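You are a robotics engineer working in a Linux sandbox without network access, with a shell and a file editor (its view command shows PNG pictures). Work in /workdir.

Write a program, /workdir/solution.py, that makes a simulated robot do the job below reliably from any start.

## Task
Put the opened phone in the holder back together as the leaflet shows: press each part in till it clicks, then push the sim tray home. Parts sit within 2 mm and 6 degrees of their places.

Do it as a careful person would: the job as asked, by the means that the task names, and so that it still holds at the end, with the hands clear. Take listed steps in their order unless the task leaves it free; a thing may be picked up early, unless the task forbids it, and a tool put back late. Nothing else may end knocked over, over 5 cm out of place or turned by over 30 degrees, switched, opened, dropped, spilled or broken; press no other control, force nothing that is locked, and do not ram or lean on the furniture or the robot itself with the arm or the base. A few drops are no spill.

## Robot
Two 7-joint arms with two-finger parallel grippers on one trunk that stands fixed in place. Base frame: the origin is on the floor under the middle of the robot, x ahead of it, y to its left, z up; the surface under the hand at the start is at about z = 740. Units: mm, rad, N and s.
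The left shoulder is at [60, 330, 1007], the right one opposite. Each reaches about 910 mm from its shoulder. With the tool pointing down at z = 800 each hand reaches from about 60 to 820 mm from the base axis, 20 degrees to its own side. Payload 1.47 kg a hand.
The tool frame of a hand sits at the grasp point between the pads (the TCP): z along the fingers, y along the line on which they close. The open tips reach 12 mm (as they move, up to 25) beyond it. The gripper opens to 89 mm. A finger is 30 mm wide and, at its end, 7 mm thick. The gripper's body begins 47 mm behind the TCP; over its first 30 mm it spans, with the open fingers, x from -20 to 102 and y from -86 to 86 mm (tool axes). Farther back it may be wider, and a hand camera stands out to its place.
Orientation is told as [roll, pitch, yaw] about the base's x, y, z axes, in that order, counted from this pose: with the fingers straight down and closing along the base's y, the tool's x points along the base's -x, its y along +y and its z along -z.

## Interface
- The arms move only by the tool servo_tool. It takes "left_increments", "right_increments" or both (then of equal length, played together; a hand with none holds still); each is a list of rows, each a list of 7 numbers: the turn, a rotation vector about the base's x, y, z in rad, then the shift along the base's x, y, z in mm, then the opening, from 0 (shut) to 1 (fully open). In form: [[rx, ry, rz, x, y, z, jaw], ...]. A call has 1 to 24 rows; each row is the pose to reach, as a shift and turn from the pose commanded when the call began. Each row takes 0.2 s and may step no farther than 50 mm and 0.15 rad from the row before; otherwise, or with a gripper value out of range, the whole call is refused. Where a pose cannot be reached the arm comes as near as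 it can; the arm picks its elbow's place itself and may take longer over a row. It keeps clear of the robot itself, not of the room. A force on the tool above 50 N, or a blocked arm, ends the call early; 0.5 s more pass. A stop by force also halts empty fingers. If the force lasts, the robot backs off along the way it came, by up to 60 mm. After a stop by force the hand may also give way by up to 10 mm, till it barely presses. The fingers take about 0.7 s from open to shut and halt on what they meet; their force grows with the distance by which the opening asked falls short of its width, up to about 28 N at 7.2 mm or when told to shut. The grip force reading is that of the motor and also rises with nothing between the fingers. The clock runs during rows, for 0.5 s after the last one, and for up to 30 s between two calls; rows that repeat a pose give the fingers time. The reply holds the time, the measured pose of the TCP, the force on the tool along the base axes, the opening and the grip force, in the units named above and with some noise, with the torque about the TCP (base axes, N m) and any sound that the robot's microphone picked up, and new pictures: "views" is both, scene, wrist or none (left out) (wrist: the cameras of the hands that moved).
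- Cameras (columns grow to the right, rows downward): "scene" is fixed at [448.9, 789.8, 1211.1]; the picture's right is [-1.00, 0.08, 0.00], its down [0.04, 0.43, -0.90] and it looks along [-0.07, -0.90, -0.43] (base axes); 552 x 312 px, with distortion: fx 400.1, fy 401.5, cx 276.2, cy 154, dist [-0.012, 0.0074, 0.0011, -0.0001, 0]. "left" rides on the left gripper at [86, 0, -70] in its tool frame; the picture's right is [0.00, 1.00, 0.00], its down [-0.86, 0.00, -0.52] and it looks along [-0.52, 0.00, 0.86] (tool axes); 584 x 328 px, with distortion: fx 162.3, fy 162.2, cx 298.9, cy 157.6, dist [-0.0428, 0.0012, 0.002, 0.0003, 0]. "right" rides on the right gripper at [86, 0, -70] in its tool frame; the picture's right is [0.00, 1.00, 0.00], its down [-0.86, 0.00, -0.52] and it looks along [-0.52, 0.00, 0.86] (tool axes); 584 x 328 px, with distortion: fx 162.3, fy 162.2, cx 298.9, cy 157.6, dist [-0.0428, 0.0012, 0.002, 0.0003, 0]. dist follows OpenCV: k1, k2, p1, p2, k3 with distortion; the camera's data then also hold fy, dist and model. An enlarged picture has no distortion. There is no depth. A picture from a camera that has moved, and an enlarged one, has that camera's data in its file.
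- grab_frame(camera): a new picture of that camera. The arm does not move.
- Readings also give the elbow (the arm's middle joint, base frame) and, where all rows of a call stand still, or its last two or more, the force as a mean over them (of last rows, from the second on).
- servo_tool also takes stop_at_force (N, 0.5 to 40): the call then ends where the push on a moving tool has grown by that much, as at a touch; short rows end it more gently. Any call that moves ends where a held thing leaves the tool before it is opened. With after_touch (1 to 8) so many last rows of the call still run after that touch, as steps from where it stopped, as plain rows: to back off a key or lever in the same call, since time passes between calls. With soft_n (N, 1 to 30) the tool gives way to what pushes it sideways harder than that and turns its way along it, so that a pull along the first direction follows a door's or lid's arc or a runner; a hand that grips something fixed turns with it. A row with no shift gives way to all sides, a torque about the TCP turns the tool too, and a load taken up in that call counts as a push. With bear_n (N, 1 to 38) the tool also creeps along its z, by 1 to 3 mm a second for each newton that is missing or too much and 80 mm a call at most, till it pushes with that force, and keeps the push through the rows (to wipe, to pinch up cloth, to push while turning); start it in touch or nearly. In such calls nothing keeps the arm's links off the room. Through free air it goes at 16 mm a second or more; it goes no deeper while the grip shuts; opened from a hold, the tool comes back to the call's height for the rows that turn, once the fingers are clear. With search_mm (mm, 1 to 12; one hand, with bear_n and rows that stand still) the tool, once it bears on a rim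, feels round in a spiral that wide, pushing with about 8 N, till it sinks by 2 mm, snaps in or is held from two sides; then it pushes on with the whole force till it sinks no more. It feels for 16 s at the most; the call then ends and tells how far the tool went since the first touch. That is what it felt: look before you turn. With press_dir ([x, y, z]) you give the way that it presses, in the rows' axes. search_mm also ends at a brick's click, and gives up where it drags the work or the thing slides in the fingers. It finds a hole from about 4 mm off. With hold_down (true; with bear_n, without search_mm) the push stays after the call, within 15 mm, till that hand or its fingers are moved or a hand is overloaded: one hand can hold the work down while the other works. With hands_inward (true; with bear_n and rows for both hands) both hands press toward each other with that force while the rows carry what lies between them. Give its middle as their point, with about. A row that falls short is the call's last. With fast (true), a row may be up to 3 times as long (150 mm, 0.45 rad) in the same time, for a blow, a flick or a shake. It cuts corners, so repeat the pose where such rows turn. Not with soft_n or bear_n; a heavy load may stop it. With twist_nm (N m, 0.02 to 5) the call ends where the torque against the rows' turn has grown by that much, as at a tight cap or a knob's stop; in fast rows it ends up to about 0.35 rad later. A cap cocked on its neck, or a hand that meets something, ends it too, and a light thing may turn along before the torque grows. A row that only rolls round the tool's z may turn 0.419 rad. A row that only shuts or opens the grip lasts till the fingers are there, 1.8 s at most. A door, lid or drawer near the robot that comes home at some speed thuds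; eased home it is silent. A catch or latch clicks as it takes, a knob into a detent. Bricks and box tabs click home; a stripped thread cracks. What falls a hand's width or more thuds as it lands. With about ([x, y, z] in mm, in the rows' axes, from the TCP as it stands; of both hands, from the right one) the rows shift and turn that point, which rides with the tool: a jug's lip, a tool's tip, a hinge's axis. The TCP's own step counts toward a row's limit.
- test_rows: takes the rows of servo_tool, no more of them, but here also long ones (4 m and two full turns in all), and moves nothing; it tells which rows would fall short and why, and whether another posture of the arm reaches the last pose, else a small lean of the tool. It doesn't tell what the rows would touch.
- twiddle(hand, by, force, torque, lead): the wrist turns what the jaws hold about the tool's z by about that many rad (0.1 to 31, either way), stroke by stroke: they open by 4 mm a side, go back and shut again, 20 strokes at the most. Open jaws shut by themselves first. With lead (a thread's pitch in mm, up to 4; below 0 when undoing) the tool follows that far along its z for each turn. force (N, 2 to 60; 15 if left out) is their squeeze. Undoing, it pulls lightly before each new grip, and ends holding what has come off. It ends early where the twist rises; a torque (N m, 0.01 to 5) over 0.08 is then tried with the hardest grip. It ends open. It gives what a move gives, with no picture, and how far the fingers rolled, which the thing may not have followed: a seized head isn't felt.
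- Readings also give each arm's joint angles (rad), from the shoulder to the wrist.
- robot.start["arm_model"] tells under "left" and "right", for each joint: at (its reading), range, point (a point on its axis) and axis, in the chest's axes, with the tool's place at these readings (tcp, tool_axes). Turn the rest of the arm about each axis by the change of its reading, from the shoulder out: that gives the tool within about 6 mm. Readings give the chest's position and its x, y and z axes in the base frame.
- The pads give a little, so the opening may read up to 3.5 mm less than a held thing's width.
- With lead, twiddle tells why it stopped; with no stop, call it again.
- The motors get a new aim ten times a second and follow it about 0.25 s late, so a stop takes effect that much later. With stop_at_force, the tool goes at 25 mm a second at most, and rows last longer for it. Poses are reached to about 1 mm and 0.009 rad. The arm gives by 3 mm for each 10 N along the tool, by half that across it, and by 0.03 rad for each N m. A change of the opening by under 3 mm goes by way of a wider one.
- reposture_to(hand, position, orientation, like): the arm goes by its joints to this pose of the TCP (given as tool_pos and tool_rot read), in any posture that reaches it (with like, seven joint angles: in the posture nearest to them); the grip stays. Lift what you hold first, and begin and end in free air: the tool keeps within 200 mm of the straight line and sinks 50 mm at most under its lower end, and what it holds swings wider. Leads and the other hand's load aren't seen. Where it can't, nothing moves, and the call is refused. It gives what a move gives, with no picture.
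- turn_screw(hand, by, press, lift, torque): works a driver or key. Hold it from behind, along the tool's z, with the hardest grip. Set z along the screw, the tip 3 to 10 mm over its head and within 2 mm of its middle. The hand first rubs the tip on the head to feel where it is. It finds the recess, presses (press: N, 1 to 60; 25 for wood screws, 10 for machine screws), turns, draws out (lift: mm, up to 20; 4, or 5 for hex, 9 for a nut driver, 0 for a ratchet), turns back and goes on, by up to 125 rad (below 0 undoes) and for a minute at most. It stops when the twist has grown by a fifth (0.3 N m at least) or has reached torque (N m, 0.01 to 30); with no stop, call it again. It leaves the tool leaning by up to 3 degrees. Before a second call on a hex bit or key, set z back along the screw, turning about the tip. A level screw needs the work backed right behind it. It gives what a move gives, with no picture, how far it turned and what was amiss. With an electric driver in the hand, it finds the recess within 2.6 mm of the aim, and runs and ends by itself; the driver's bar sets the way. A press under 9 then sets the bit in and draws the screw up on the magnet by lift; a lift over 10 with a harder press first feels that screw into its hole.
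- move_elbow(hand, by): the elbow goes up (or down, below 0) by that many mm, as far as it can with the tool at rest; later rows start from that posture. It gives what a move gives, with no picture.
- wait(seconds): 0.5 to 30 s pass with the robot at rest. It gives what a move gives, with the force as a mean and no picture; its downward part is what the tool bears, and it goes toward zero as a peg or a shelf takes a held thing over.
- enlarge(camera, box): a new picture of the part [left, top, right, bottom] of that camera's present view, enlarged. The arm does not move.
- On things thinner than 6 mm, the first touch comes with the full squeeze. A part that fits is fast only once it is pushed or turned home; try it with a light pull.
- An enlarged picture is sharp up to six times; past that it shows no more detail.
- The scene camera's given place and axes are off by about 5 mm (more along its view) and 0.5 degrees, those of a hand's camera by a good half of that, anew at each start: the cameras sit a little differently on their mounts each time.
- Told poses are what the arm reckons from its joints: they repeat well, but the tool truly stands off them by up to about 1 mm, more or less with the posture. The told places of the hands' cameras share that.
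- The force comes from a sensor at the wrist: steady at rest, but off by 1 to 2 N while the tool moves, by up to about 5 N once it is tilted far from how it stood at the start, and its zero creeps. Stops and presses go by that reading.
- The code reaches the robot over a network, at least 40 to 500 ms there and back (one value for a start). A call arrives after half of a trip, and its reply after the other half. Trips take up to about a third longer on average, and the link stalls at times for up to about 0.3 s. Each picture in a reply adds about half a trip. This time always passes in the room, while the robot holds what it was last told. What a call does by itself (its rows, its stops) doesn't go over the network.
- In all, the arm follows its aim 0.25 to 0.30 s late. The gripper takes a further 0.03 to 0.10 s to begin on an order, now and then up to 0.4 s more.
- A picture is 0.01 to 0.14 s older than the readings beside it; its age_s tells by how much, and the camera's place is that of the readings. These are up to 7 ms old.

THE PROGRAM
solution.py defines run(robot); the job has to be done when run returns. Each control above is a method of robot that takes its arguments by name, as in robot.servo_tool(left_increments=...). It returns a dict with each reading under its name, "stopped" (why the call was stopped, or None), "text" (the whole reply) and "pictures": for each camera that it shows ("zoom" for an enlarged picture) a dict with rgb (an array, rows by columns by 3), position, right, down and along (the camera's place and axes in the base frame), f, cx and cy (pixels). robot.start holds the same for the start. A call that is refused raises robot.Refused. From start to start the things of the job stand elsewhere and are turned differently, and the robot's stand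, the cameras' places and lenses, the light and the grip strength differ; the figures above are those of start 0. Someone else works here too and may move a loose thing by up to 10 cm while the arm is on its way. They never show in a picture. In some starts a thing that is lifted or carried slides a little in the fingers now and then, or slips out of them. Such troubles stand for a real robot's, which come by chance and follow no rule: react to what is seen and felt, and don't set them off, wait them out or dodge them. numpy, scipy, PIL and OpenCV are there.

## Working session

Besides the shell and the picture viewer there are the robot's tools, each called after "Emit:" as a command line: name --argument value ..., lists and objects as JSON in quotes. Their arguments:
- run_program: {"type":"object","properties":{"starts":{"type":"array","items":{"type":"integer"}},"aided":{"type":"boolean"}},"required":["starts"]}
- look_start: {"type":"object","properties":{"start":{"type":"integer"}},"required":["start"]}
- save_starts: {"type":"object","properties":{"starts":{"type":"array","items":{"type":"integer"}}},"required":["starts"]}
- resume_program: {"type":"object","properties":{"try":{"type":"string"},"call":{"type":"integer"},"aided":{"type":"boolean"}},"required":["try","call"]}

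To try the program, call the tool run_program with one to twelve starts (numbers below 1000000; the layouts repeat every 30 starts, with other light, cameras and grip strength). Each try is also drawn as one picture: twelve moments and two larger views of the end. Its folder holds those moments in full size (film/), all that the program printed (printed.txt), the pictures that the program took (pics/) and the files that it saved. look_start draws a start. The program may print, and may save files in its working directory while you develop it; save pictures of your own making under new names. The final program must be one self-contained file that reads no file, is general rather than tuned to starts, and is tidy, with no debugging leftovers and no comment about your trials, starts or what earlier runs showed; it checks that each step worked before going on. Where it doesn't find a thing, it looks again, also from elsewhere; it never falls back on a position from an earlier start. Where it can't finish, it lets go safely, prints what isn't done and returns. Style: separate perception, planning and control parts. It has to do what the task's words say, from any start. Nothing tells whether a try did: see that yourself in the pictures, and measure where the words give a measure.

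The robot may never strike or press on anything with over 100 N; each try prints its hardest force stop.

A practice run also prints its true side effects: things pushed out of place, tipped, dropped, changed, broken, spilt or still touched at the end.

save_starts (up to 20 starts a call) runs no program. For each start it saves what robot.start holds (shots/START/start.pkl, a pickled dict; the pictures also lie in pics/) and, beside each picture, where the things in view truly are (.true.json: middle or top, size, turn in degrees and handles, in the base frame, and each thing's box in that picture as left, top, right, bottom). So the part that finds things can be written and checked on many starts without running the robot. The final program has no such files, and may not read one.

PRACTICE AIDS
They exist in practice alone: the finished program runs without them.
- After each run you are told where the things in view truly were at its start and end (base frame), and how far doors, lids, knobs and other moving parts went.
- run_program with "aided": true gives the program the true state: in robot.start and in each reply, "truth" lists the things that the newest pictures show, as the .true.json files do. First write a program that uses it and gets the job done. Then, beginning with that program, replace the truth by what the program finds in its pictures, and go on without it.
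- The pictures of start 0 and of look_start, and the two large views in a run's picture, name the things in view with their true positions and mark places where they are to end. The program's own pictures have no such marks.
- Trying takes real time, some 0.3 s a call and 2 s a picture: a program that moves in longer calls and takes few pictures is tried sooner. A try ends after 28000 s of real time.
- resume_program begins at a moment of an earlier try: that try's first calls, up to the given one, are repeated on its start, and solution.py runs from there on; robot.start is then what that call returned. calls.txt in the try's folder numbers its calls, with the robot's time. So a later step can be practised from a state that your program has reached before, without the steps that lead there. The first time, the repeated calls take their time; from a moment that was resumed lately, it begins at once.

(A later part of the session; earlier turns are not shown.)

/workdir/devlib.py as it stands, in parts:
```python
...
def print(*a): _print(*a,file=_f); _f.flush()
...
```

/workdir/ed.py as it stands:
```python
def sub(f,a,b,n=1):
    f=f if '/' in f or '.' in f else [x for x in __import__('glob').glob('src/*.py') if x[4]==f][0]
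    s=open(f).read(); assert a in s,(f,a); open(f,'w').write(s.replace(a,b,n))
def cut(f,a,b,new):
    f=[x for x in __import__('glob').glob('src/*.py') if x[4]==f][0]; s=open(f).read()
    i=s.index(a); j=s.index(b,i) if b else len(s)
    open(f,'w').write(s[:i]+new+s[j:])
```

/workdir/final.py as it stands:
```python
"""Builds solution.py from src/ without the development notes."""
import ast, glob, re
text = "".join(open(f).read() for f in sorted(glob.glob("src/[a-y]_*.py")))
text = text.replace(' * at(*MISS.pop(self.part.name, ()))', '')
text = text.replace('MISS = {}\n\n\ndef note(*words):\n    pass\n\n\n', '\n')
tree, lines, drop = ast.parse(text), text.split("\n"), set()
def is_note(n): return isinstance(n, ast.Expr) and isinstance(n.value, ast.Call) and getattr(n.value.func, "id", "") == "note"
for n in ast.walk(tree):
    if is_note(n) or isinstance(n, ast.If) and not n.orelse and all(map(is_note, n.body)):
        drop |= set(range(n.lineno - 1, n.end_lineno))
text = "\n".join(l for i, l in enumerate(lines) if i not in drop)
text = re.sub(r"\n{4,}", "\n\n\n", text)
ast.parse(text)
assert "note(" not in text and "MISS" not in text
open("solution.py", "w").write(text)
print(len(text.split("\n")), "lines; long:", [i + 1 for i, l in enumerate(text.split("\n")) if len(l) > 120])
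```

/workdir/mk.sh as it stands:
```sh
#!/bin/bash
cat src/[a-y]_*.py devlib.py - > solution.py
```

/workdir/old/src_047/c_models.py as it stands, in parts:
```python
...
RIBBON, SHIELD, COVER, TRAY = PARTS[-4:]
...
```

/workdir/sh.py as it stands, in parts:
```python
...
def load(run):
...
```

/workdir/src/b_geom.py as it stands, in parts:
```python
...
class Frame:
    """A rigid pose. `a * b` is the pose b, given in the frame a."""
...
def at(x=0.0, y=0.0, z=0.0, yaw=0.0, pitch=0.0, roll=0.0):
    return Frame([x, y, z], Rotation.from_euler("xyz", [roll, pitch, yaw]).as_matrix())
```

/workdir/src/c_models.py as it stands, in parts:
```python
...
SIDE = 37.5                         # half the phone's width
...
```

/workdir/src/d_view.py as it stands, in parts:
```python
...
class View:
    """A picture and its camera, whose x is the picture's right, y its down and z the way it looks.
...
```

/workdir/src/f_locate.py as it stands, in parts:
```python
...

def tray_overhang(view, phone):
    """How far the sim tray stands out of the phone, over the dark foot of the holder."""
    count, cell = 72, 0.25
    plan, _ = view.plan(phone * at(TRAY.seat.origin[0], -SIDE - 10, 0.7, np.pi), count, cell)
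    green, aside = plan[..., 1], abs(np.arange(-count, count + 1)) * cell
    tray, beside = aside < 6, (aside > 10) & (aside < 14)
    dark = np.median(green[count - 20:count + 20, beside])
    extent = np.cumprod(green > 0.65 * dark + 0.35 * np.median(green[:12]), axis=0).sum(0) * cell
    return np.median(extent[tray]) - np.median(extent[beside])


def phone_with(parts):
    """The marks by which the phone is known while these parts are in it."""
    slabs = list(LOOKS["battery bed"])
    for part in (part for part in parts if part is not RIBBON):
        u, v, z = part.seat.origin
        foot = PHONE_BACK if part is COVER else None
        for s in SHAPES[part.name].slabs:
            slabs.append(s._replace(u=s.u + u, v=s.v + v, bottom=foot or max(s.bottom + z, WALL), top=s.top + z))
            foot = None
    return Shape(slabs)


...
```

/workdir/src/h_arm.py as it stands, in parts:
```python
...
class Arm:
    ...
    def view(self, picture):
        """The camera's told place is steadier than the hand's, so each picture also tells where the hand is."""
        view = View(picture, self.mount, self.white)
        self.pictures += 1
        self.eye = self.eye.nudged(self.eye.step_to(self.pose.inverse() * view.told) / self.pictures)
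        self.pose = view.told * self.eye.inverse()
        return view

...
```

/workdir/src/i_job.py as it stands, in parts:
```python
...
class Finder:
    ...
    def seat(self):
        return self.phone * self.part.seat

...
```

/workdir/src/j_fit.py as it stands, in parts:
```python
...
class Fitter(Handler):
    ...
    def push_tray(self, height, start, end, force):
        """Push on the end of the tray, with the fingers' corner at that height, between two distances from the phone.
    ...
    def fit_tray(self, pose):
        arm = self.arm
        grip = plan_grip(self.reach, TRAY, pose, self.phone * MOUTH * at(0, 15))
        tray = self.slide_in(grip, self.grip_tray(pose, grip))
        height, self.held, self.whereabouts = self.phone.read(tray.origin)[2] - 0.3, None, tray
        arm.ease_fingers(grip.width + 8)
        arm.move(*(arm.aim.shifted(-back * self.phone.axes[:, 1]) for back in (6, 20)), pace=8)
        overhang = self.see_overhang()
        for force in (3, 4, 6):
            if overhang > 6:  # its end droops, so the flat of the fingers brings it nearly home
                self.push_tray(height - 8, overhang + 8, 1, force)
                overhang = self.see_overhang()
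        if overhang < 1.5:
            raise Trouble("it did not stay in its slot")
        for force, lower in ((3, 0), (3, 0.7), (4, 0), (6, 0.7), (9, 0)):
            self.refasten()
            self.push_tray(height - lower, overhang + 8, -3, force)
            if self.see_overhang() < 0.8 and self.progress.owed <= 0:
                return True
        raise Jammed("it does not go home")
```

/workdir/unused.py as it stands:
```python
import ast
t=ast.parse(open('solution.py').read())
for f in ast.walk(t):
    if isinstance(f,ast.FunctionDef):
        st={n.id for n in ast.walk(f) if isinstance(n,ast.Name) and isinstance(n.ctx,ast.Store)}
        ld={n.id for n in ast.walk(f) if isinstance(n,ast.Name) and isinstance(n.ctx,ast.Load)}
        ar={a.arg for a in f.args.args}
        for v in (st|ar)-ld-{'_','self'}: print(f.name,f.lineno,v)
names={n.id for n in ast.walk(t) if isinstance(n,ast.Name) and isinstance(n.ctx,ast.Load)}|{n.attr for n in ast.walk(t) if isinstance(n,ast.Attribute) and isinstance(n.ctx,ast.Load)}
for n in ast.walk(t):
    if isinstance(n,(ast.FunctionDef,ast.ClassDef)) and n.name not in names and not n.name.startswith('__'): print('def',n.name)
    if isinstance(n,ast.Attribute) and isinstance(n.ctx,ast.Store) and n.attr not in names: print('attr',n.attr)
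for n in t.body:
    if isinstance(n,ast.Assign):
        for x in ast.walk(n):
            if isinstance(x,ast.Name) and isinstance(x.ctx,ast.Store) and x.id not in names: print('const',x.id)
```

```bash
cd /workdir && python - <<'E'
from ed import *
cut('f','def tray_overhang','def phone_with','''def tray_overhang(view, phone):
    """How far the sim tray stands out of the phone, over the dark foot of the holder."""
    count, cell = 72, 0.25
    plan = view.plan(phone * at(TRAY.seat.origin[0], -SIDE - 10, 0.7, np.pi), count, cell)[0][:count + 46]
    teal, aside = plan[..., 1] - plan[..., 0], abs(np.arange(-count, count + 1)) * cell
    tray, beside = aside < 6, (aside > 10) & (aside < 14)
    foot, cover = np.median(teal[count - 20:count + 20, beside]), np.median(teal[:12])
    bare = np.argmax(teal[::-1] > 0.8 * foot + 0.2 * cover, axis=0) * cell
    return np.median(bare[beside]) - np.median(bare[tray])


''')
sub('j','''        for force in (3, 4, 6):
            if overhang > 6:  # its end droops, so the flat of the fingers brings it nearly home
                self.push_tray(height - 8, overhang + 8, 1, force)''','''        for force in (3, 4, 6, 6, 7):
            if overhang > 7.5:  # its end droops, so the flat of the fingers brings it nearly home
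                self.push_tray(height - 8, overhang + 8, 2, force)''')
E
cat ed.py; sed -n 115,132p src/f_locate.py
(cat tail_t.py; echo "LIMIT=1000") | ./mk.sh; python - <<'E'
from core_dev import *
D=pickle.load(open('oh.pkl','rb'))
def mk(e):
    o,a=e['camera']
    return View(dict(rgb=e['img'],position=o,right=a[:,0],down=a[:,1],along=a[:,2],f=e['focal'][0],fy=e['focal'][1],cx=e['centre'][0],cy=e['centre'][1],dist=e['dist']))
print([round(float(tray_overhang(mk(e),Frame(*e['phone']))),1) for r,i,e in D])
E
python final.py; python unused.py
```

```text
def sub(f,a,b,n=1):
    f=f if '/' in f or '.' in f else [x for x in __import__('glob').glob('src/*.py') if x[4]==f][0]
    s=open(f).read(); assert a in s,(f,a); open(f,'w').write(s.replace(a,b,n))
def cut(f,a,b,new):
    f=[x for x in __import__('glob').glob('src/*.py') if x[4]==f][0]; s=open(f).read()
    i=s.index(a); j=s.index(b,i) if b else len(s)
    open(f,'w').write(s[:i]+new+s[j:])
    return tilted if tilted.score > flat.score + 0.06 else flat


def tray_overhang(view, phone):
    """How far the sim tray stands out of the phone, over the dark foot of the holder."""
    count, cell = 72, 0.25
    plan = view.plan(phone * at(TRAY.seat.origin[0], -SIDE - 10, 0.7, np.pi), count, cell)[0][:count + 46]
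    teal, aside = plan[..., 1] - plan[..., 0], abs(np.arange(-count, count + 1)) * cell
    tray, beside = aside < 6, (aside > 10) & (aside < 14)
    foot, cover = np.median(teal[count - 20:count + 20, beside]), np.median(teal[:12])
    bare = np.argmax(teal[::-1] > 0.8 * foot + 0.2 * cover, axis=0) * cell
    return np.median(bare[beside]) - np.median(bare[tray])


def phone_with(parts):
    """The marks by which the phone is known while these parts are in it."""
    slabs = list(LOOKS["battery bed"])
    for part in (part for part in parts if part is not RIBBON):
[13.2, 0.0, 14.5, 0.0, 13.2, 0.0, 15.4, 0.0, 14.0, 13.8, 0.0, 14.8, 8.4, 0.2, 14.9, 0.0, 13.8, 0.0, 14.0, 0.0, 15.2, 0.0, 13.8, 0.2, 14.4, 14.5, 0.5, 13.0, 0.0, 14.1, 0.2, 14.4, 0.2, 14.2, 0.0, 15.1, 0.2, 13.8, 13.8, 0.2, 13.9, 0.0, 14.4, 0.2, 14.0, 0.0, 14.8, 0.0, 14.9, 13.6, 0.2, 20.5, 20.0, 20.0, 4.5, 0.2, 20.2, 19.6, 2.8, 20.0, 19.8, 19.2, 17.2, 17.2, 12.5, 0.0, 18.5, 2.8, 19.5, 19.5, 16.2, 4.0, 0.0, 19.1, 2.8, 18.2, 2.2, 13.5, 2.5, 14.2, 3.1, 0.0, 20.0, 19.8, 19.0, 2.2, 20.0, 19.5, 4.8, 0.1, 18.5, 2.8]
1898 lines; long: []
```

Emit:
run_program --starts '[1012,1013,1014,1015,1016,1017,1018,1019,1020,1021,1022,1023]'

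```text
start 1012: the program ran to its end; ended at 1215 s after 607 calls; force stops 0; side effects: none; picture: runs/062_start1012/film.png
truly, at the start (base frame, mm): loaded sim tray middle [515.0, -314.0, 755.0], turned -99.0 degrees; green main board middle [644.0, 82.0, 755.0], turned -118.0 degrees; large silver camera middle [611.0, 20.0, 757.0], turned -118.0 degrees; small gold camera middle [585.0, -29.0, 756.0], turned -118.0 degrees; black earpiece middle [532.0, 0.0, 756.0], turned -118.0 degrees; blue charging board middle [538.0, 138.0, 756.0], turned -118.0 degrees; grey loudspeaker middle [505.0, 76.0, 756.0], turned -118.0 degrees; silver phone battery middle [659.0, -340.0, 756.0], turned -99.0 degrees; orange ribbon link middle [582.0, 92.0, 754.0], turned -28.0 degrees; black board shield middle [572.0, -327.0, 755.0], turned -99.0 degrees; teal back cover middle [583.0, -450.0, 759.0], turned -99.0 degrees; opened teal phone middle [560.0, -150.0, 772.0], turned -90.0 degrees; blue small parts mat middle [565.0, 61.0, 747.0], turned -118.0 degrees; blue large parts mat middle [591.0, -399.0, 750.0], turned -99.0 degrees
truly, at the end (base frame, mm): green main board middle [607.0, -159.0, 773.0], turned -90.0 degrees; large silver camera middle [626.0, -124.0, 773.0], turned -92.0 degrees; small gold camera middle [606.0, -124.0, 773.0], turned -91.0 degrees; blue charging board middle [494.0, -145.0, 772.0], turned -89.0 degrees; grey loudspeaker middle [494.0, -173.0, 772.0], turned -89.0 degrees; orange ribbon link middle [546.0, -145.0, 774.0], turned -87.0 degrees; teal back cover middle [560.0, -149.0, 775.0], turned -90.0 degrees; blue large parts mat middle [591.0, -399.0, 750.0], turned -99.0 degrees; opened teal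 phone middle [560.0, -149.0, 772.0], turned -90.0 degrees; blue small parts mat middle [565.0, 61.0, 747.0], turned -118.0 degrees; phone leaflet middle [916.0, -229.0, 873.0], turned -93.0 degrees
The phone is back together.

start 1013: the program ran to its end; ended at 963 s after 551 calls; force stops 0; side effects: none; picture: runs/062_start1013/film.png
truly, at the start (base frame, mm): loaded sim tray middle [489.0, -366.0, 755.0], turned -71.0 degrees; green main board middle [591.0, 154.0, 755.0], turned -80.0 degrees; blue charging board middle [473.0, 133.0, 756.0], turned -80.0 degrees; grey loudspeaker middle [485.0, 64.0, 756.0], turned -80.0 degrees; silver phone battery middle [628.0, -321.0, 756.0], turned -71.0 degrees; orange ribbon link middle [535.0, 124.0, 754.0], turned 10.0 degrees; black board shield middle [545.0, -350.0, 755.0], turned -71.0 degrees; teal back cover middle [613.0, -453.0, 759.0], turned -71.0 degrees; opened teal phone middle [610.0, -150.0, 772.0], turned -90.0 degrees; blue small parts mat middle [541.0, 89.0, 747.0], turned -80.0 degrees; blue large parts mat middle [596.0, -404.0, 750.0], turned -71.0 degrees
truly, at the end (base frame, mm): green main board middle [658.0, -160.0, 773.0], turned -89.0 degrees; large silver camera middle [676.0, -124.0, 773.0], turned -90.0 degrees; blue charging board middle [545.0, -145.0, 772.0], turned -91.0 degrees; grey loudspeaker middle [545.0, -173.0, 772.0], turned -90.0 degrees; orange ribbon link middle [597.0, -145.0, 774.0], turned -89.0 degrees; teal back cover middle [610.0, -150.0, 775.0], turned -90.0 degrees; blue large parts mat middle [596.0, -404.0, 750.0], turned -71.0 degrees; opened teal phone middle [610.0, -150.0, 772.0], turned -90.0 degrees; blue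 small parts mat middle [541.0, 89.0, 747.0], turned -80.0 degrees
The phone is back together.

start 1014: the program ran to its end; ended at 974 s after 545 calls; force stops 0; side effects: none; picture: runs/062_start1014/film.png
truly, at the start (base frame, mm): loaded sim tray middle [463.0, -66.0, 755.0], turned -99.0 degrees; green main board middle [601.0, 374.0, 755.0], turned -84.0 degrees; large silver camera middle [608.0, 305.0, 757.0], turned -84.0 degrees; small gold camera middle [614.0, 250.0, 756.0], turned -84.0 degrees; black earpiece middle [555.0, 244.0, 756.0], turned -84.0 degrees; blue charging board middle [482.0, 361.0, 756.0], turned -84.0 degrees; grey loudspeaker middle [489.0, 292.0, 756.0], turned -84.0 degrees; silver phone battery middle [606.0, -91.0, 756.0], turned -99.0 degrees; orange ribbon link middle [544.0, 348.0, 754.0], turned 6.0 degrees; black board shield middle [519.0, -78.0, 755.0], turned -99.0 degrees; teal back cover middle [531.0, -201.0, 759.0], turned -99.0 degrees; opened teal phone middle [560.0, 50.0, 772.0], turned -90.0 degrees; blue large parts mat middle [539.0, -150.0, 750.0], turned -99.0 degrees; phone leaflet middle [810.0, 19.0, 873.0], turned -87.0 degrees; blue small parts mat middle [547.0, 313.0, 747.0], turned -84.0 degrees
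truly, at the end (base frame, mm): green main board middle [607.0, 40.0, 773.0], turned -89.0 degrees; large silver camera middle [626.0, 76.0, 773.0], turned -89.0 degrees; blue charging board middle [494.0, 55.0, 772.0], turned -90.0 degrees; grey loudspeaker middle [494.0, 27.0, 772.0], turned -91.0 degrees; orange ribbon link middle [546.0, 55.0, 774.0], turned -90.0 degrees; teal back cover middle [560.0, 50.0, 775.0], turned -90.0 degrees; blue small parts mat middle [547.0, 313.0, 747.0], turned -84.0 degrees; blue large parts mat middle [539.0, -150.0, 750.0], turned -99.0 degrees; opened teal phone middle [560.0, 50.0, 772.0], turned -90.0 degrees
The phone is back together.

start 1015: the program ran to its end; ended at 932 s after 558 calls; force stops 0; side effects: none; picture: runs/062_start1015/film.png
truly, at the start (base frame, mm): loaded sim tray middle [372.0, -202.0, 755.0], turned -107.0 degrees; green main board middle [457.0, 229.0, 755.0], turned -99.0 degrees; large silver camera middle [446.0, 160.0, 757.0], turned -99.0 degrees; small gold camera middle [437.0, 106.0, 756.0], turned -99.0 degrees; black earpiece middle [378.0, 115.0, 756.0], turned -99.0 degrees; blue charging board middle [338.0, 248.0, 756.0], turned -99.0 degrees; grey loudspeaker middle [327.0, 179.0, 756.0], turned -99.0 degrees; silver phone battery middle [511.0, -250.0, 756.0], turned -107.0 degrees; orange ribbon link middle [394.0, 219.0, 754.0], turned -9.0 degrees; black board shield middle [427.0, -223.0, 755.0], turned -107.0 degrees; teal back cover middle [420.0, -347.0, 759.0], turned -107.0 degrees; blue small parts mat middle [389.0, 184.0, 747.0], turned -99.0 degrees; opened teal phone middle [460.0, -50.0, 772.0], turned -90.0 degrees; blue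 large parts mat middle [435.0, -297.0, 750.0], turned -107.0 degrees
truly, at the end (base frame, mm): green main board middle [508.0, -60.0, 773.0], turned -90.0 degrees; large silver camera middle [526.0, -24.0, 773.0], turned -90.0 degrees; small gold camera middle [507.0, -24.0, 773.0], turned -89.0 degrees; blue charging board middle [395.0, -45.0, 772.0], turned -90.0 degrees; grey loudspeaker middle [395.0, -73.0, 772.0], turned -92.0 degrees; orange ribbon link middle [447.0, -45.0, 774.0], turned -90.0 degrees; teal back cover middle [460.0, -50.0, 775.0], turned -90.0 degrees; blue large parts mat middle [435.0, -297.0, 750.0], turned -107.0 degrees; blue small parts mat middle [389.0, 184.0, 747.0], turned -99.0 degrees; phone leaflet middle [763.0, -106.0, 873.0], turned -79.0 degrees; opened teal phone middle [460.0, -50.0, 772.0], turned -90.0 degrees
The phone is back together.

start 1016: the program ran to its end; ended at 892 s after 532 calls; force stops 0; side effects: none; picture: runs/062_start1016/film.png
truly, at the start (base frame, mm): loaded sim tray middle [478.0, -258.0, 755.0], turned -111.0 degrees; green main board middle [679.0, 147.0, 755.0], turned -103.0 degrees; large silver camera middle [663.0, 79.0, 757.0], turned -103.0 degrees; small gold camera middle [650.0, 26.0, 756.0], turned -103.0 degrees; black earpiece middle [592.0, 40.0, 756.0], turned -103.0 degrees; round vibration motor middle [533.0, 53.0, 756.0], turned -103.0 degrees; blue charging board middle [562.0, 175.0, 756.0], turned -103.0 degrees; grey loudspeaker middle [546.0, 107.0, 756.0], turned -103.0 degrees; silver phone battery middle [613.0, -314.0, 756.0], turned -111.0 degrees; orange ribbon link middle [616.0, 142.0, 754.0], turned -13.0 degrees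; black board shield middle [530.0, -283.0, 755.0], turned -111.0 degrees; teal back cover middle [516.0, -406.0, 759.0], turned -111.0 degrees; opened teal phone middle [560.0, -100.0, 772.0], turned -90.0 degrees; blue small parts mat middle [608.0, 108.0, 747.0], turned -103.0 degrees; blue large parts mat middle [535.0, -357.0, 750.0], turned -111.0 degrees
truly, at the end (base frame, mm): green main board middle [608.0, -109.0, 773.0], turned -89.0 degrees; large silver camera middle [626.0, -74.0, 773.0], turned -90.0 degrees; small gold camera middle [607.0, -74.0, 773.0], turned -92.0 degrees; blue charging board middle [495.0, -95.0, 772.0], turned -90.0 degrees; grey loudspeaker middle [495.0, -123.0, 772.0], turned -88.0 degrees; orange ribbon link middle [547.0, -95.0, 774.0], turned -91.0 degrees; teal back cover middle [560.0, -99.0, 775.0], turned -90.0 degrees; blue large parts mat middle [535.0, -357.0, 750.0], turned -111.0 degrees; opened teal phone middle [560.0, -99.0, 772.0], turned -90.0 degrees; blue small parts mat middle [608.0, 108.0, 747.0], turned -103.0 degrees
The phone is back together.

start 1017: the program ran to its end; ended at 995 s after 535 calls; force stops 0; side effects: none; picture: runs/062_start1017/film.png
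truly, at the start (base frame, mm): loaded sim tray middle [594.0, -88.0, 755.0], turned -113.0 degrees; green main board middle [756.0, 322.0, 755.0], turned -109.0 degrees; large silver camera middle [733.0, 256.0, 757.0], turned -109.0 degrees; small gold camera middle [715.0, 204.0, 756.0], turned -109.0 degrees; blue charging board middle [643.0, 361.0, 756.0], turned -109.0 degrees; grey loudspeaker middle [620.0, 295.0, 756.0], turned -109.0 degrees; silver phone battery middle [726.0, -150.0, 756.0], turned -113.0 degrees; orange ribbon link middle [693.0, 323.0, 754.0], turned -19.0 degrees; black board shield middle [645.0, -115.0, 755.0], turned -113.0 degrees; teal back cover middle [625.0, -237.0, 759.0], turned -113.0 degrees; opened teal phone middle [660.0, 50.0, 772.0], turned -90.0 degrees; blue small parts mat middle [682.0, 290.0, 747.0], turned -109.0 degrees; blue large parts mat middle [646.0, -189.0, 750.0], turned -113.0 degrees
truly, at the end (base frame, mm): green main board middle [707.0, 41.0, 773.0], turned -90.0 degrees; large silver camera middle [726.0, 76.0, 773.0], turned -89.0 degrees; small gold camera middle [706.0, 76.0, 773.0], turned -90.0 degrees; blue charging board middle [594.0, 55.0, 772.0], turned -91.0 degrees; grey loudspeaker middle [594.0, 27.0, 772.0], turned -88.0 degrees; orange ribbon link middle [646.0, 55.0, 774.0], turned -89.0 degrees; teal back cover middle [660.0, 51.0, 775.0], turned -90.0 degrees; blue small parts mat middle [682.0, 290.0, 747.0], turned -109.0 degrees; blue large parts mat middle [646.0, -189.0, 750.0], turned -113.0 degrees; opened teal phone middle [660.0, 51.0, 772.0], turned -90.0 degrees
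The phone is back together.

start 1018: the program ran to its end; ended at 972 s after 569 calls; force stops 0; side effects: none; picture: runs/062_start1018/film.png
truly, at the start (base frame, mm): loaded sim tray middle [376.0, -313.0, 755.0], turned -115.0 degrees; green main board middle [538.0, 141.0, 755.0], turned -86.0 degrees; large silver camera middle [543.0, 71.0, 757.0], turned -86.0 degrees; small gold camera middle [546.0, 16.0, 756.0], turned -86.0 degrees; black earpiece middle [487.0, 12.0, 756.0], turned -86.0 degrees; blue charging board middle [418.0, 133.0, 756.0], turned -86.0 degrees; grey loudspeaker middle [423.0, 63.0, 756.0], turned -86.0 degrees; silver phone battery middle [507.0, -378.0, 756.0], turned -115.0 degrees; orange ribbon link middle [480.0, 117.0, 754.0], turned 4.0 degrees; black board shield middle [427.0, -341.0, 755.0], turned -115.0 degrees; teal back cover middle [404.0, -462.0, 759.0], turned -115.0 degrees; blue small parts mat middle [482.0, 82.0, 747.0], turned -86.0 degrees; opened teal phone middle [460.0, -150.0, 772.0], turned -90.0 degrees; blue large parts mat middle [426.0, -415.0, 750.0], turned -115.0 degrees; phone leaflet middle [731.0, -160.0, 873.0], turned -89.0 degrees
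truly, at the end (base frame, mm): loaded sim tray middle [507.0, -173.0, 771.0], turned -90.0 degrees; green main board middle [507.0, -160.0, 773.0], turned -90.0 degrees; large silver camera middle [526.0, -124.0, 773.0], turned -91.0 degrees; blue charging board middle [394.0, -145.0, 772.0], turned -92.0 degrees; grey loudspeaker middle [394.0, -173.0, 772.0], turned -90.0 degrees; orange ribbon link middle [447.0, -145.0, 774.0], turned -89.0 degrees; teal back cover middle [460.0, -150.0, 775.0], turned -90.0 degrees; blue large parts mat middle [426.0, -415.0, 750.0], turned -115.0 degrees; opened teal phone middle [460.0, -150.0, 772.0], turned -90.0 degrees; phone leaflet middle [731.0, -160.0, 873.0], turned -89.0 degrees; blue small parts mat middle [482.0, 82.0, 747.0], turned -86.0 degrees
The phone is back together.

start 1019: the program ran to its end; ended at 1085 s after 530 calls; force stops 0; side effects: none; picture: runs/062_start1019/film.png
truly, at the start (base frame, mm): loaded sim tray middle [506.0, -242.0, 755.0], turned -81.0 degrees; green main board middle [589.0, 268.0, 755.0], turned -63.0 degrees; large silver camera middle [621.0, 205.0, 757.0], turned -63.0 degrees; small gold camera middle [646.0, 156.0, 756.0], turned -63.0 degrees; black earpiece middle [593.0, 129.0, 756.0], turned -63.0 degrees; blue charging board middle [482.0, 213.0, 756.0], turned -63.0 degrees; grey loudspeaker middle [514.0, 151.0, 756.0], turned -63.0 degrees; silver phone battery middle [651.0, -223.0, 756.0], turned -81.0 degrees; orange ribbon link middle [545.0, 223.0, 754.0], turned 27.0 degrees; black board shield middle [564.0, -237.0, 755.0], turned -81.0 degrees; teal back cover middle [613.0, -351.0, 759.0], turned -81.0 degrees;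 opened teal phone middle [610.0, -50.0, 772.0], turned -90.0 degrees; blue small parts mat middle [561.0, 191.0, 747.0], turned -63.0 degrees; blue large parts mat middle [604.0, -299.0, 750.0], turned -81.0 degrees
truly, at the end (base frame, mm): loaded sim tray middle [658.0, -73.0, 771.0], turned -90.0 degrees; green main board middle [658.0, -59.0, 773.0], turned -90.0 degrees; large silver camera middle [676.0, -24.0, 773.0], turned -91.0 degrees; blue charging board middle [545.0, -45.0, 772.0], turned -90.0 degrees; grey loudspeaker middle [545.0, -73.0, 772.0], turned -90.0 degrees; orange ribbon link middle [597.0, -45.0, 774.0], turned -90.0 degrees; teal back cover middle [610.0, -49.0, 775.0], turned -90.0 degrees; blue large parts mat middle [604.0, -299.0, 750.0], turned -81.0 degrees; blue small parts mat middle [561.0, 191.0, 747.0], turned -63.0 degrees; opened teal phone middle [610.0, -49.0, 772.0], turned -90.0 degrees
The phone is back together.

start 1020: the program ran to its end; ended at 1455 s after 844 calls; force stops 0; side effects: none; picture: runs/062_start1020/film.png
truly, at the start (base frame, mm): loaded sim tray middle [342.0, -291.0, 755.0], turned -69.0 degrees; green main board middle [481.0, 265.0, 755.0], turned -80.0 degrees; large silver camera middle [493.0, 196.0, 757.0], turned -80.0 degrees; blue charging board middle [363.0, 243.0, 756.0], turned -80.0 degrees; grey loudspeaker middle [375.0, 175.0, 756.0], turned -80.0 degrees; silver phone battery middle [480.0, -243.0, 756.0], turned -69.0 degrees; orange ribbon link middle [425.0, 234.0, 754.0], turned 10.0 degrees; black board shield middle [398.0, -274.0, 755.0], turned -69.0 degrees; teal back cover middle [468.0, -376.0, 759.0], turned -69.0 degrees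; opened teal phone middle [460.0, -50.0, 772.0], turned -90.0 degrees; blue small parts mat middle [432.0, 200.0, 747.0], turned -80.0 degrees; blue large parts mat middle [450.0, -327.0, 750.0], turned -69.0 degrees; phone leaflet middle [788.0, 52.0, 873.0], turned -99.0 degrees
truly, at the end (base frame, mm): loaded sim tray middle [342.0, -291.0, 755.0], turned -69.0 degrees; green main board middle [507.0, -60.0, 773.0], turned -90.0 degrees; large silver camera middle [526.0, -24.0, 773.0], turned -91.0 degrees; small gold camera middle [506.0, -24.0, 773.0], turned -91.0 degrees; black earpiece middle [531.0, -59.0, 772.0], turned -88.0 degrees; round vibration motor middle [394.0, -22.0, 772.0], turned -81.0 degrees; blue charging board middle [394.0, -45.0, 772.0], turned -90.0 degrees; grey loudspeaker middle [394.0, -73.0, 772.0], turned -90.0 degrees; silver phone battery middle [490.0, -255.0, 756.0], turned 103.0 degrees; orange ribbon link middle [425.0, 234.0, 754.0], turned 10.0 degrees; black board shield middle [398.0, -274.0, 755.0], turned -69.0 degrees; teal back cover middle [468.0, -376.0, 759.0], turned -69.0 degrees; blue large parts mat middle [450.0, -327.0, 750.0], turned -69.0 degrees; blue small parts mat middle [432.0, 200.0, 747.0], turned -80.0 degrees; opened teal phone middle [460.0, -50.0, 772.0], turned -90.0 degrees
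Stopped at the battery: it does not come to lie as it should. Not done: battery, ribbon, shield, cover, sim tray.

start 1021: the program ran to its end; ended at 1011 s after 549 calls; force stops 0; side effects: none; picture: runs/062_start1021/film.png
truly, at the start (base frame, mm): loaded sim tray middle [466.0, -288.0, 755.0], turned -70.0 degrees; green main board middle [587.0, 188.0, 755.0], turned -86.0 degrees; large silver camera middle [592.0, 118.0, 757.0], turned -86.0 degrees; small gold camera middle [595.0, 63.0, 756.0], turned -86.0 degrees; black earpiece middle [536.0, 59.0, 756.0], turned -86.0 degrees; round vibration motor middle [476.0, 56.0, 756.0], turned -86.0 degrees; blue charging board middle [468.0, 180.0, 756.0], turned -86.0 degrees; grey loudspeaker middle [472.0, 110.0, 756.0], turned -86.0 degrees; silver phone battery middle [605.0, -242.0, 756.0], turned -70.0 degrees; orange ribbon link middle [529.0, 164.0, 754.0], turned 4.0 degrees; black board shield middle [522.0, -272.0, 755.0], turned -70.0 degrees; teal back cover middle [591.0, -374.0, 759.0], turned -70.0 degrees; blue small parts mat middle [531.0, 129.0, 747.0], turned -86.0 degrees; opened teal phone middle [610.0, -100.0, 772.0], turned -90.0 degrees; blue large parts mat middle [574.0, -326.0, 750.0], turned -70.0 degrees
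truly, at the end (base frame, mm): green main board middle [657.0, -109.0, 773.0], turned -90.0 degrees; large silver camera middle [676.0, -74.0, 773.0], turned -90.0 degrees; small gold camera middle [656.0, -74.0, 773.0], turned -91.0 degrees; blue charging board middle [544.0, -95.0, 772.0], turned -91.0 degrees; grey loudspeaker middle [544.0, -123.0, 772.0], turned -90.0 degrees; orange ribbon link middle [596.0, -95.0, 774.0], turned -86.0 degrees; teal back cover middle [610.0, -99.0, 775.0], turned -90.0 degrees; blue large parts mat middle [574.0, -326.0, 750.0], turned -70.0 degrees; blue small parts mat middle [531.0, 129.0, 747.0], turned -86.0 degrees; opened teal phone middle [610.0, -99.0, 772.0], turned -90.0 degrees
The phone is back together.

start 1022: the program ran to its end; ended at 930 s after 546 calls; force stops 0; side effects: none; picture: runs/062_start1022/film.png
truly, at the start (base frame, mm): loaded sim tray middle [445.0, -224.0, 755.0], turned -82.0 degrees; green main board middle [601.0, 228.0, 755.0], turned -85.0 degrees; large silver camera middle [607.0, 158.0, 757.0], turned -85.0 degrees; small gold camera middle [611.0, 103.0, 756.0], turned -85.0 degrees; black earpiece middle [551.0, 98.0, 756.0], turned -85.0 degrees; blue charging board middle [481.0, 218.0, 756.0], turned -85.0 degrees; grey loudspeaker middle [487.0, 148.0, 756.0], turned -85.0 degrees; silver phone battery middle [590.0, -209.0, 756.0], turned -82.0 degrees; orange ribbon link middle [543.0, 203.0, 754.0], turned 5.0 degrees; black board shield middle [503.0, -220.0, 755.0], turned -82.0 degrees; teal back cover middle [549.0, -335.0, 759.0], turned -82.0 degrees; blue small parts mat middle [546.0, 168.0, 747.0], turned -85.0 degrees; blue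 large parts mat middle [542.0, -284.0, 750.0], turned -82.0 degrees; opened teal phone middle [610.0, -50.0, 772.0], turned -90.0 degrees
truly, at the end (base frame, mm): loaded sim tray middle [658.0, -73.0, 771.0], turned -90.0 degrees; green main board middle [658.0, -59.0, 773.0], turned -90.0 degrees; large silver camera middle [676.0, -24.0, 773.0], turned -92.0 degrees; small gold camera middle [657.0, -24.0, 773.0], turned -88.0 degrees; blue charging board middle [545.0, -45.0, 772.0], turned -90.0 degrees; grey loudspeaker middle [545.0, -73.0, 772.0], turned -91.0 degrees; orange ribbon link middle [597.0, -45.0, 774.0], turned -90.0 degrees; teal back cover middle [610.0, -49.0, 775.0], turned -90.0 degrees; blue large parts mat middle [542.0, -284.0, 750.0], turned -82.0 degrees; blue small parts mat middle [546.0, 168.0, 747.0], turned -85.0 degrees; opened teal phone middle [610.0, -49.0, 772.0], turned -90.0 degrees
The phone is back together.

start 1023: the program ran to its end; ended at 913 s after 515 calls; force stops 0; side effects: none; picture: runs/062_start1023/film.png
truly, at the start (base frame, mm): loaded sim tray middle [363.0, -233.0, 755.0], turned -77.0 degrees; green main board middle [629.0, 203.0, 755.0], turned -106.0 degrees; large silver camera middle [610.0, 136.0, 757.0], turned -106.0 degrees; small gold camera middle [594.0, 83.0, 756.0], turned -106.0 degrees; black earpiece middle [536.0, 100.0, 756.0], turned -106.0 degrees; round vibration motor middle [479.0, 117.0, 756.0], turned -106.0 degrees; blue charging board middle [514.0, 237.0, 756.0], turned -106.0 degrees; grey loudspeaker middle [495.0, 170.0, 756.0], turned -106.0 degrees; silver phone battery middle [506.0, -204.0, 756.0], turned -77.0 degrees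; orange ribbon link middle [566.0, 201.0, 754.0], turned -16.0 degrees; black board shield middle [421.0, -224.0, 755.0], turned -77.0 degrees; teal back cover middle [477.0, -334.0, 759.0], turned -77.0 degrees; opened teal phone middle [510.0, -50.0, 772.0], turned -90.0 degrees; blue small parts mat middle [556.0, 167.0, 747.0], turned -106.0 degrees; blue large parts mat middle [465.0, -283.0, 750.0], turned -77.0 degrees
truly, at the end (base frame, mm): loaded sim tray middle [558.0, -73.0, 771.0], turned -90.0 degrees; green main board middle [558.0, -60.0, 773.0], turned -91.0 degrees; large silver camera middle [576.0, -24.0, 773.0], turned -90.0 degrees; small gold camera middle [557.0, -24.0, 773.0], turned -89.0 degrees; blue charging board middle [445.0, -45.0, 772.0], turned -91.0 degrees; grey loudspeaker middle [445.0, -73.0, 772.0], turned -90.0 degrees; orange ribbon link middle [497.0, -45.0, 774.0], turned -89.0 degrees; teal back cover middle [510.0, -50.0, 775.0], turned -90.0 degrees; blue large parts mat middle [465.0, -283.0, 750.0], turned -77.0 degrees; blue small parts mat middle [556.0, 167.0, 747.0], turned -106.0 degrees; opened teal phone middle [510.0, -50.0, 772.0], turned -90.0 degrees
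The phone is back together.
```

```bash
cd /workdir && cp solution.py old/final_062.py && cp -r src old/src_062; ls runs/062_start1020; ls runs/062_start1020/pics | wc -l; sed -n 1,5p runs/062_start1020/calls.txt; awk 'NR>280 && NR<420' runs/062_start1020/calls.txt | cut -c1-150
```

```text
calls.txt
film
film.png
pics
printed.txt
solution.py
362
1 2.0 s reposture_to
2 3.3 s servo_tool
3 4.4 s servo_tool
4 6.9 s reposture_to
5 8.2 s servo_tool
281 533.8 s servo_tool
282 535.1 s servo_tool
283 537.6 s servo_tool
284 538.9 s servo_tool
285 539.8 s servo_tool
286 543.6 s servo_tool
287 544.7 s servo_tool
288 544.9 s enlarge
289 545.9 s servo_tool
290 548.2 s servo_tool
291 550.1 s servo_tool
292 551.4 s servo_tool
293 555.9 s servo_tool
294 557.0 s servo_tool
295 560.5 s servo_tool
296 560.7 s enlarge
297 565.2 s servo_tool
298 567.0 s servo_tool
299 567.2 s enlarge
300 569.3 s servo_tool
301 570.6 s servo_tool
302 575.5 s servo_tool
303 577.1 s servo_tool
304 581.4 s servo_tool
305 582.6 s servo_tool
306 582.8 s enlarge
307 583.1 s enlarge
308 584.5 s servo_tool
309 586.1 s servo_tool
310 587.2 s servo_tool
311 589.1 s servo_tool
312 590.2 s servo_tool
313 592.1 s servo_tool
314 596.0 s servo_tool
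315 597.6 s servo_tool
316 601.9 s servo_tool
317 603.0 s servo_tool
318 603.3 s enlarge
319 605.7 s servo_tool
320 606.9 s servo_tool
321 608.2 s servo_tool
322 611.1 s servo_tool
323 612.4 s servo_tool
324 613.3 s servo_tool
325 616.9 s servo_tool
326 618.0 s servo_tool
327 618.2 s enlarge
328 619.2 s servo_tool
329 621.6 s servo_tool
330 623.4 s servo_tool
331 624.8 s servo_tool
332 626.8 s servo_tool
333 628.0 s servo_tool
334 631.1 s servo_tool
335 631.3 s enlarge
336 635.7 s servo_tool
337 637.5 s servo_tool
338 638.6 s servo_tool
339 639.7 s servo_tool
340 639.9 s enlarge
341 642.0 s servo_tool
342 643.3 s servo_tool
343 644.6 s servo_tool
344 646.0 s servo_tool
345 650.1 s servo_tool
346 651.6 s servo_tool
347 655.6 s servo_tool
348 655.8 s enlarge
349 656.1 s enlarge
350 657.5 s servo_tool
351 660.3 s servo_tool
352 661.4 s servo_tool
353 663.3 s servo_tool
354 664.4 s servo_tool
355 666.4 s servo_tool
356 667.5 s servo_tool
357 669.4 s servo_tool
358 670.5 s servo_tool
359 674.6 s servo_tool
360 676.2 s servo_tool
361 680.3 s servo_tool
362 680.5 s enlarge
363 683.0 s servo_tool
364 684.1 s servo_tool
365 685.4 s servo_tool
366 687.9 s servo_tool
367 689.2 s servo_tool
368 694.1 s servo_tool
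369 697.5 s servo_tool
370 697.7 s grab_frame
371 699.5 s servo_tool
372 699.7 s grab_frame
373 702.2 s servo_tool
374 702.4 s grab_frame
375 706.3 s servo_tool
376 707.4 s servo_tool
377 707.6 s enlarge
378 708.6 s servo_tool
379 711.1 s servo_tool
380 712.8 s servo_tool
381 714.2 s servo_tool
382 716.9 s servo_tool
383 718.0 s servo_tool
384 721.0 s servo_tool
385 721.2 s enlarge
386 724.6 s servo_tool
387 727.7 s servo_tool
388 729.7 s servo_tool
389 729.9 s enlarge
390 731.9 s servo_tool
391 732.9 s servo_tool
392 733.8 s servo_tool
393 737.1 s servo_tool
394 740.0 s servo_tool
395 741.2 s servo_tool
396 741.4 s enlarge
397 742.4 s servo_tool
398 744.8 s servo_tool
399 746.5 s servo_tool
400 747.8 s servo_tool
401 750.8 s servo_tool
402 751.9 s servo_tool
403 754.9 s servo_tool
404 755.1 s enlarge
405 758.5 s servo_tool
406 761.6 s servo_tool
407 763.6 s servo_tool
408 763.8 s enlarge
409 765.6 s servo_tool
410 766.5 s servo_tool
411 767.5 s servo_tool
412 770.9 s servo_tool
413 774.1 s servo_tool
414 774.3 s enlarge
415 777.0 s servo_tool
416 777.2 s enlarge
417 779.0 s servo_tool
418 779.1 s enlarge
419 782.6 s servo_tool
```

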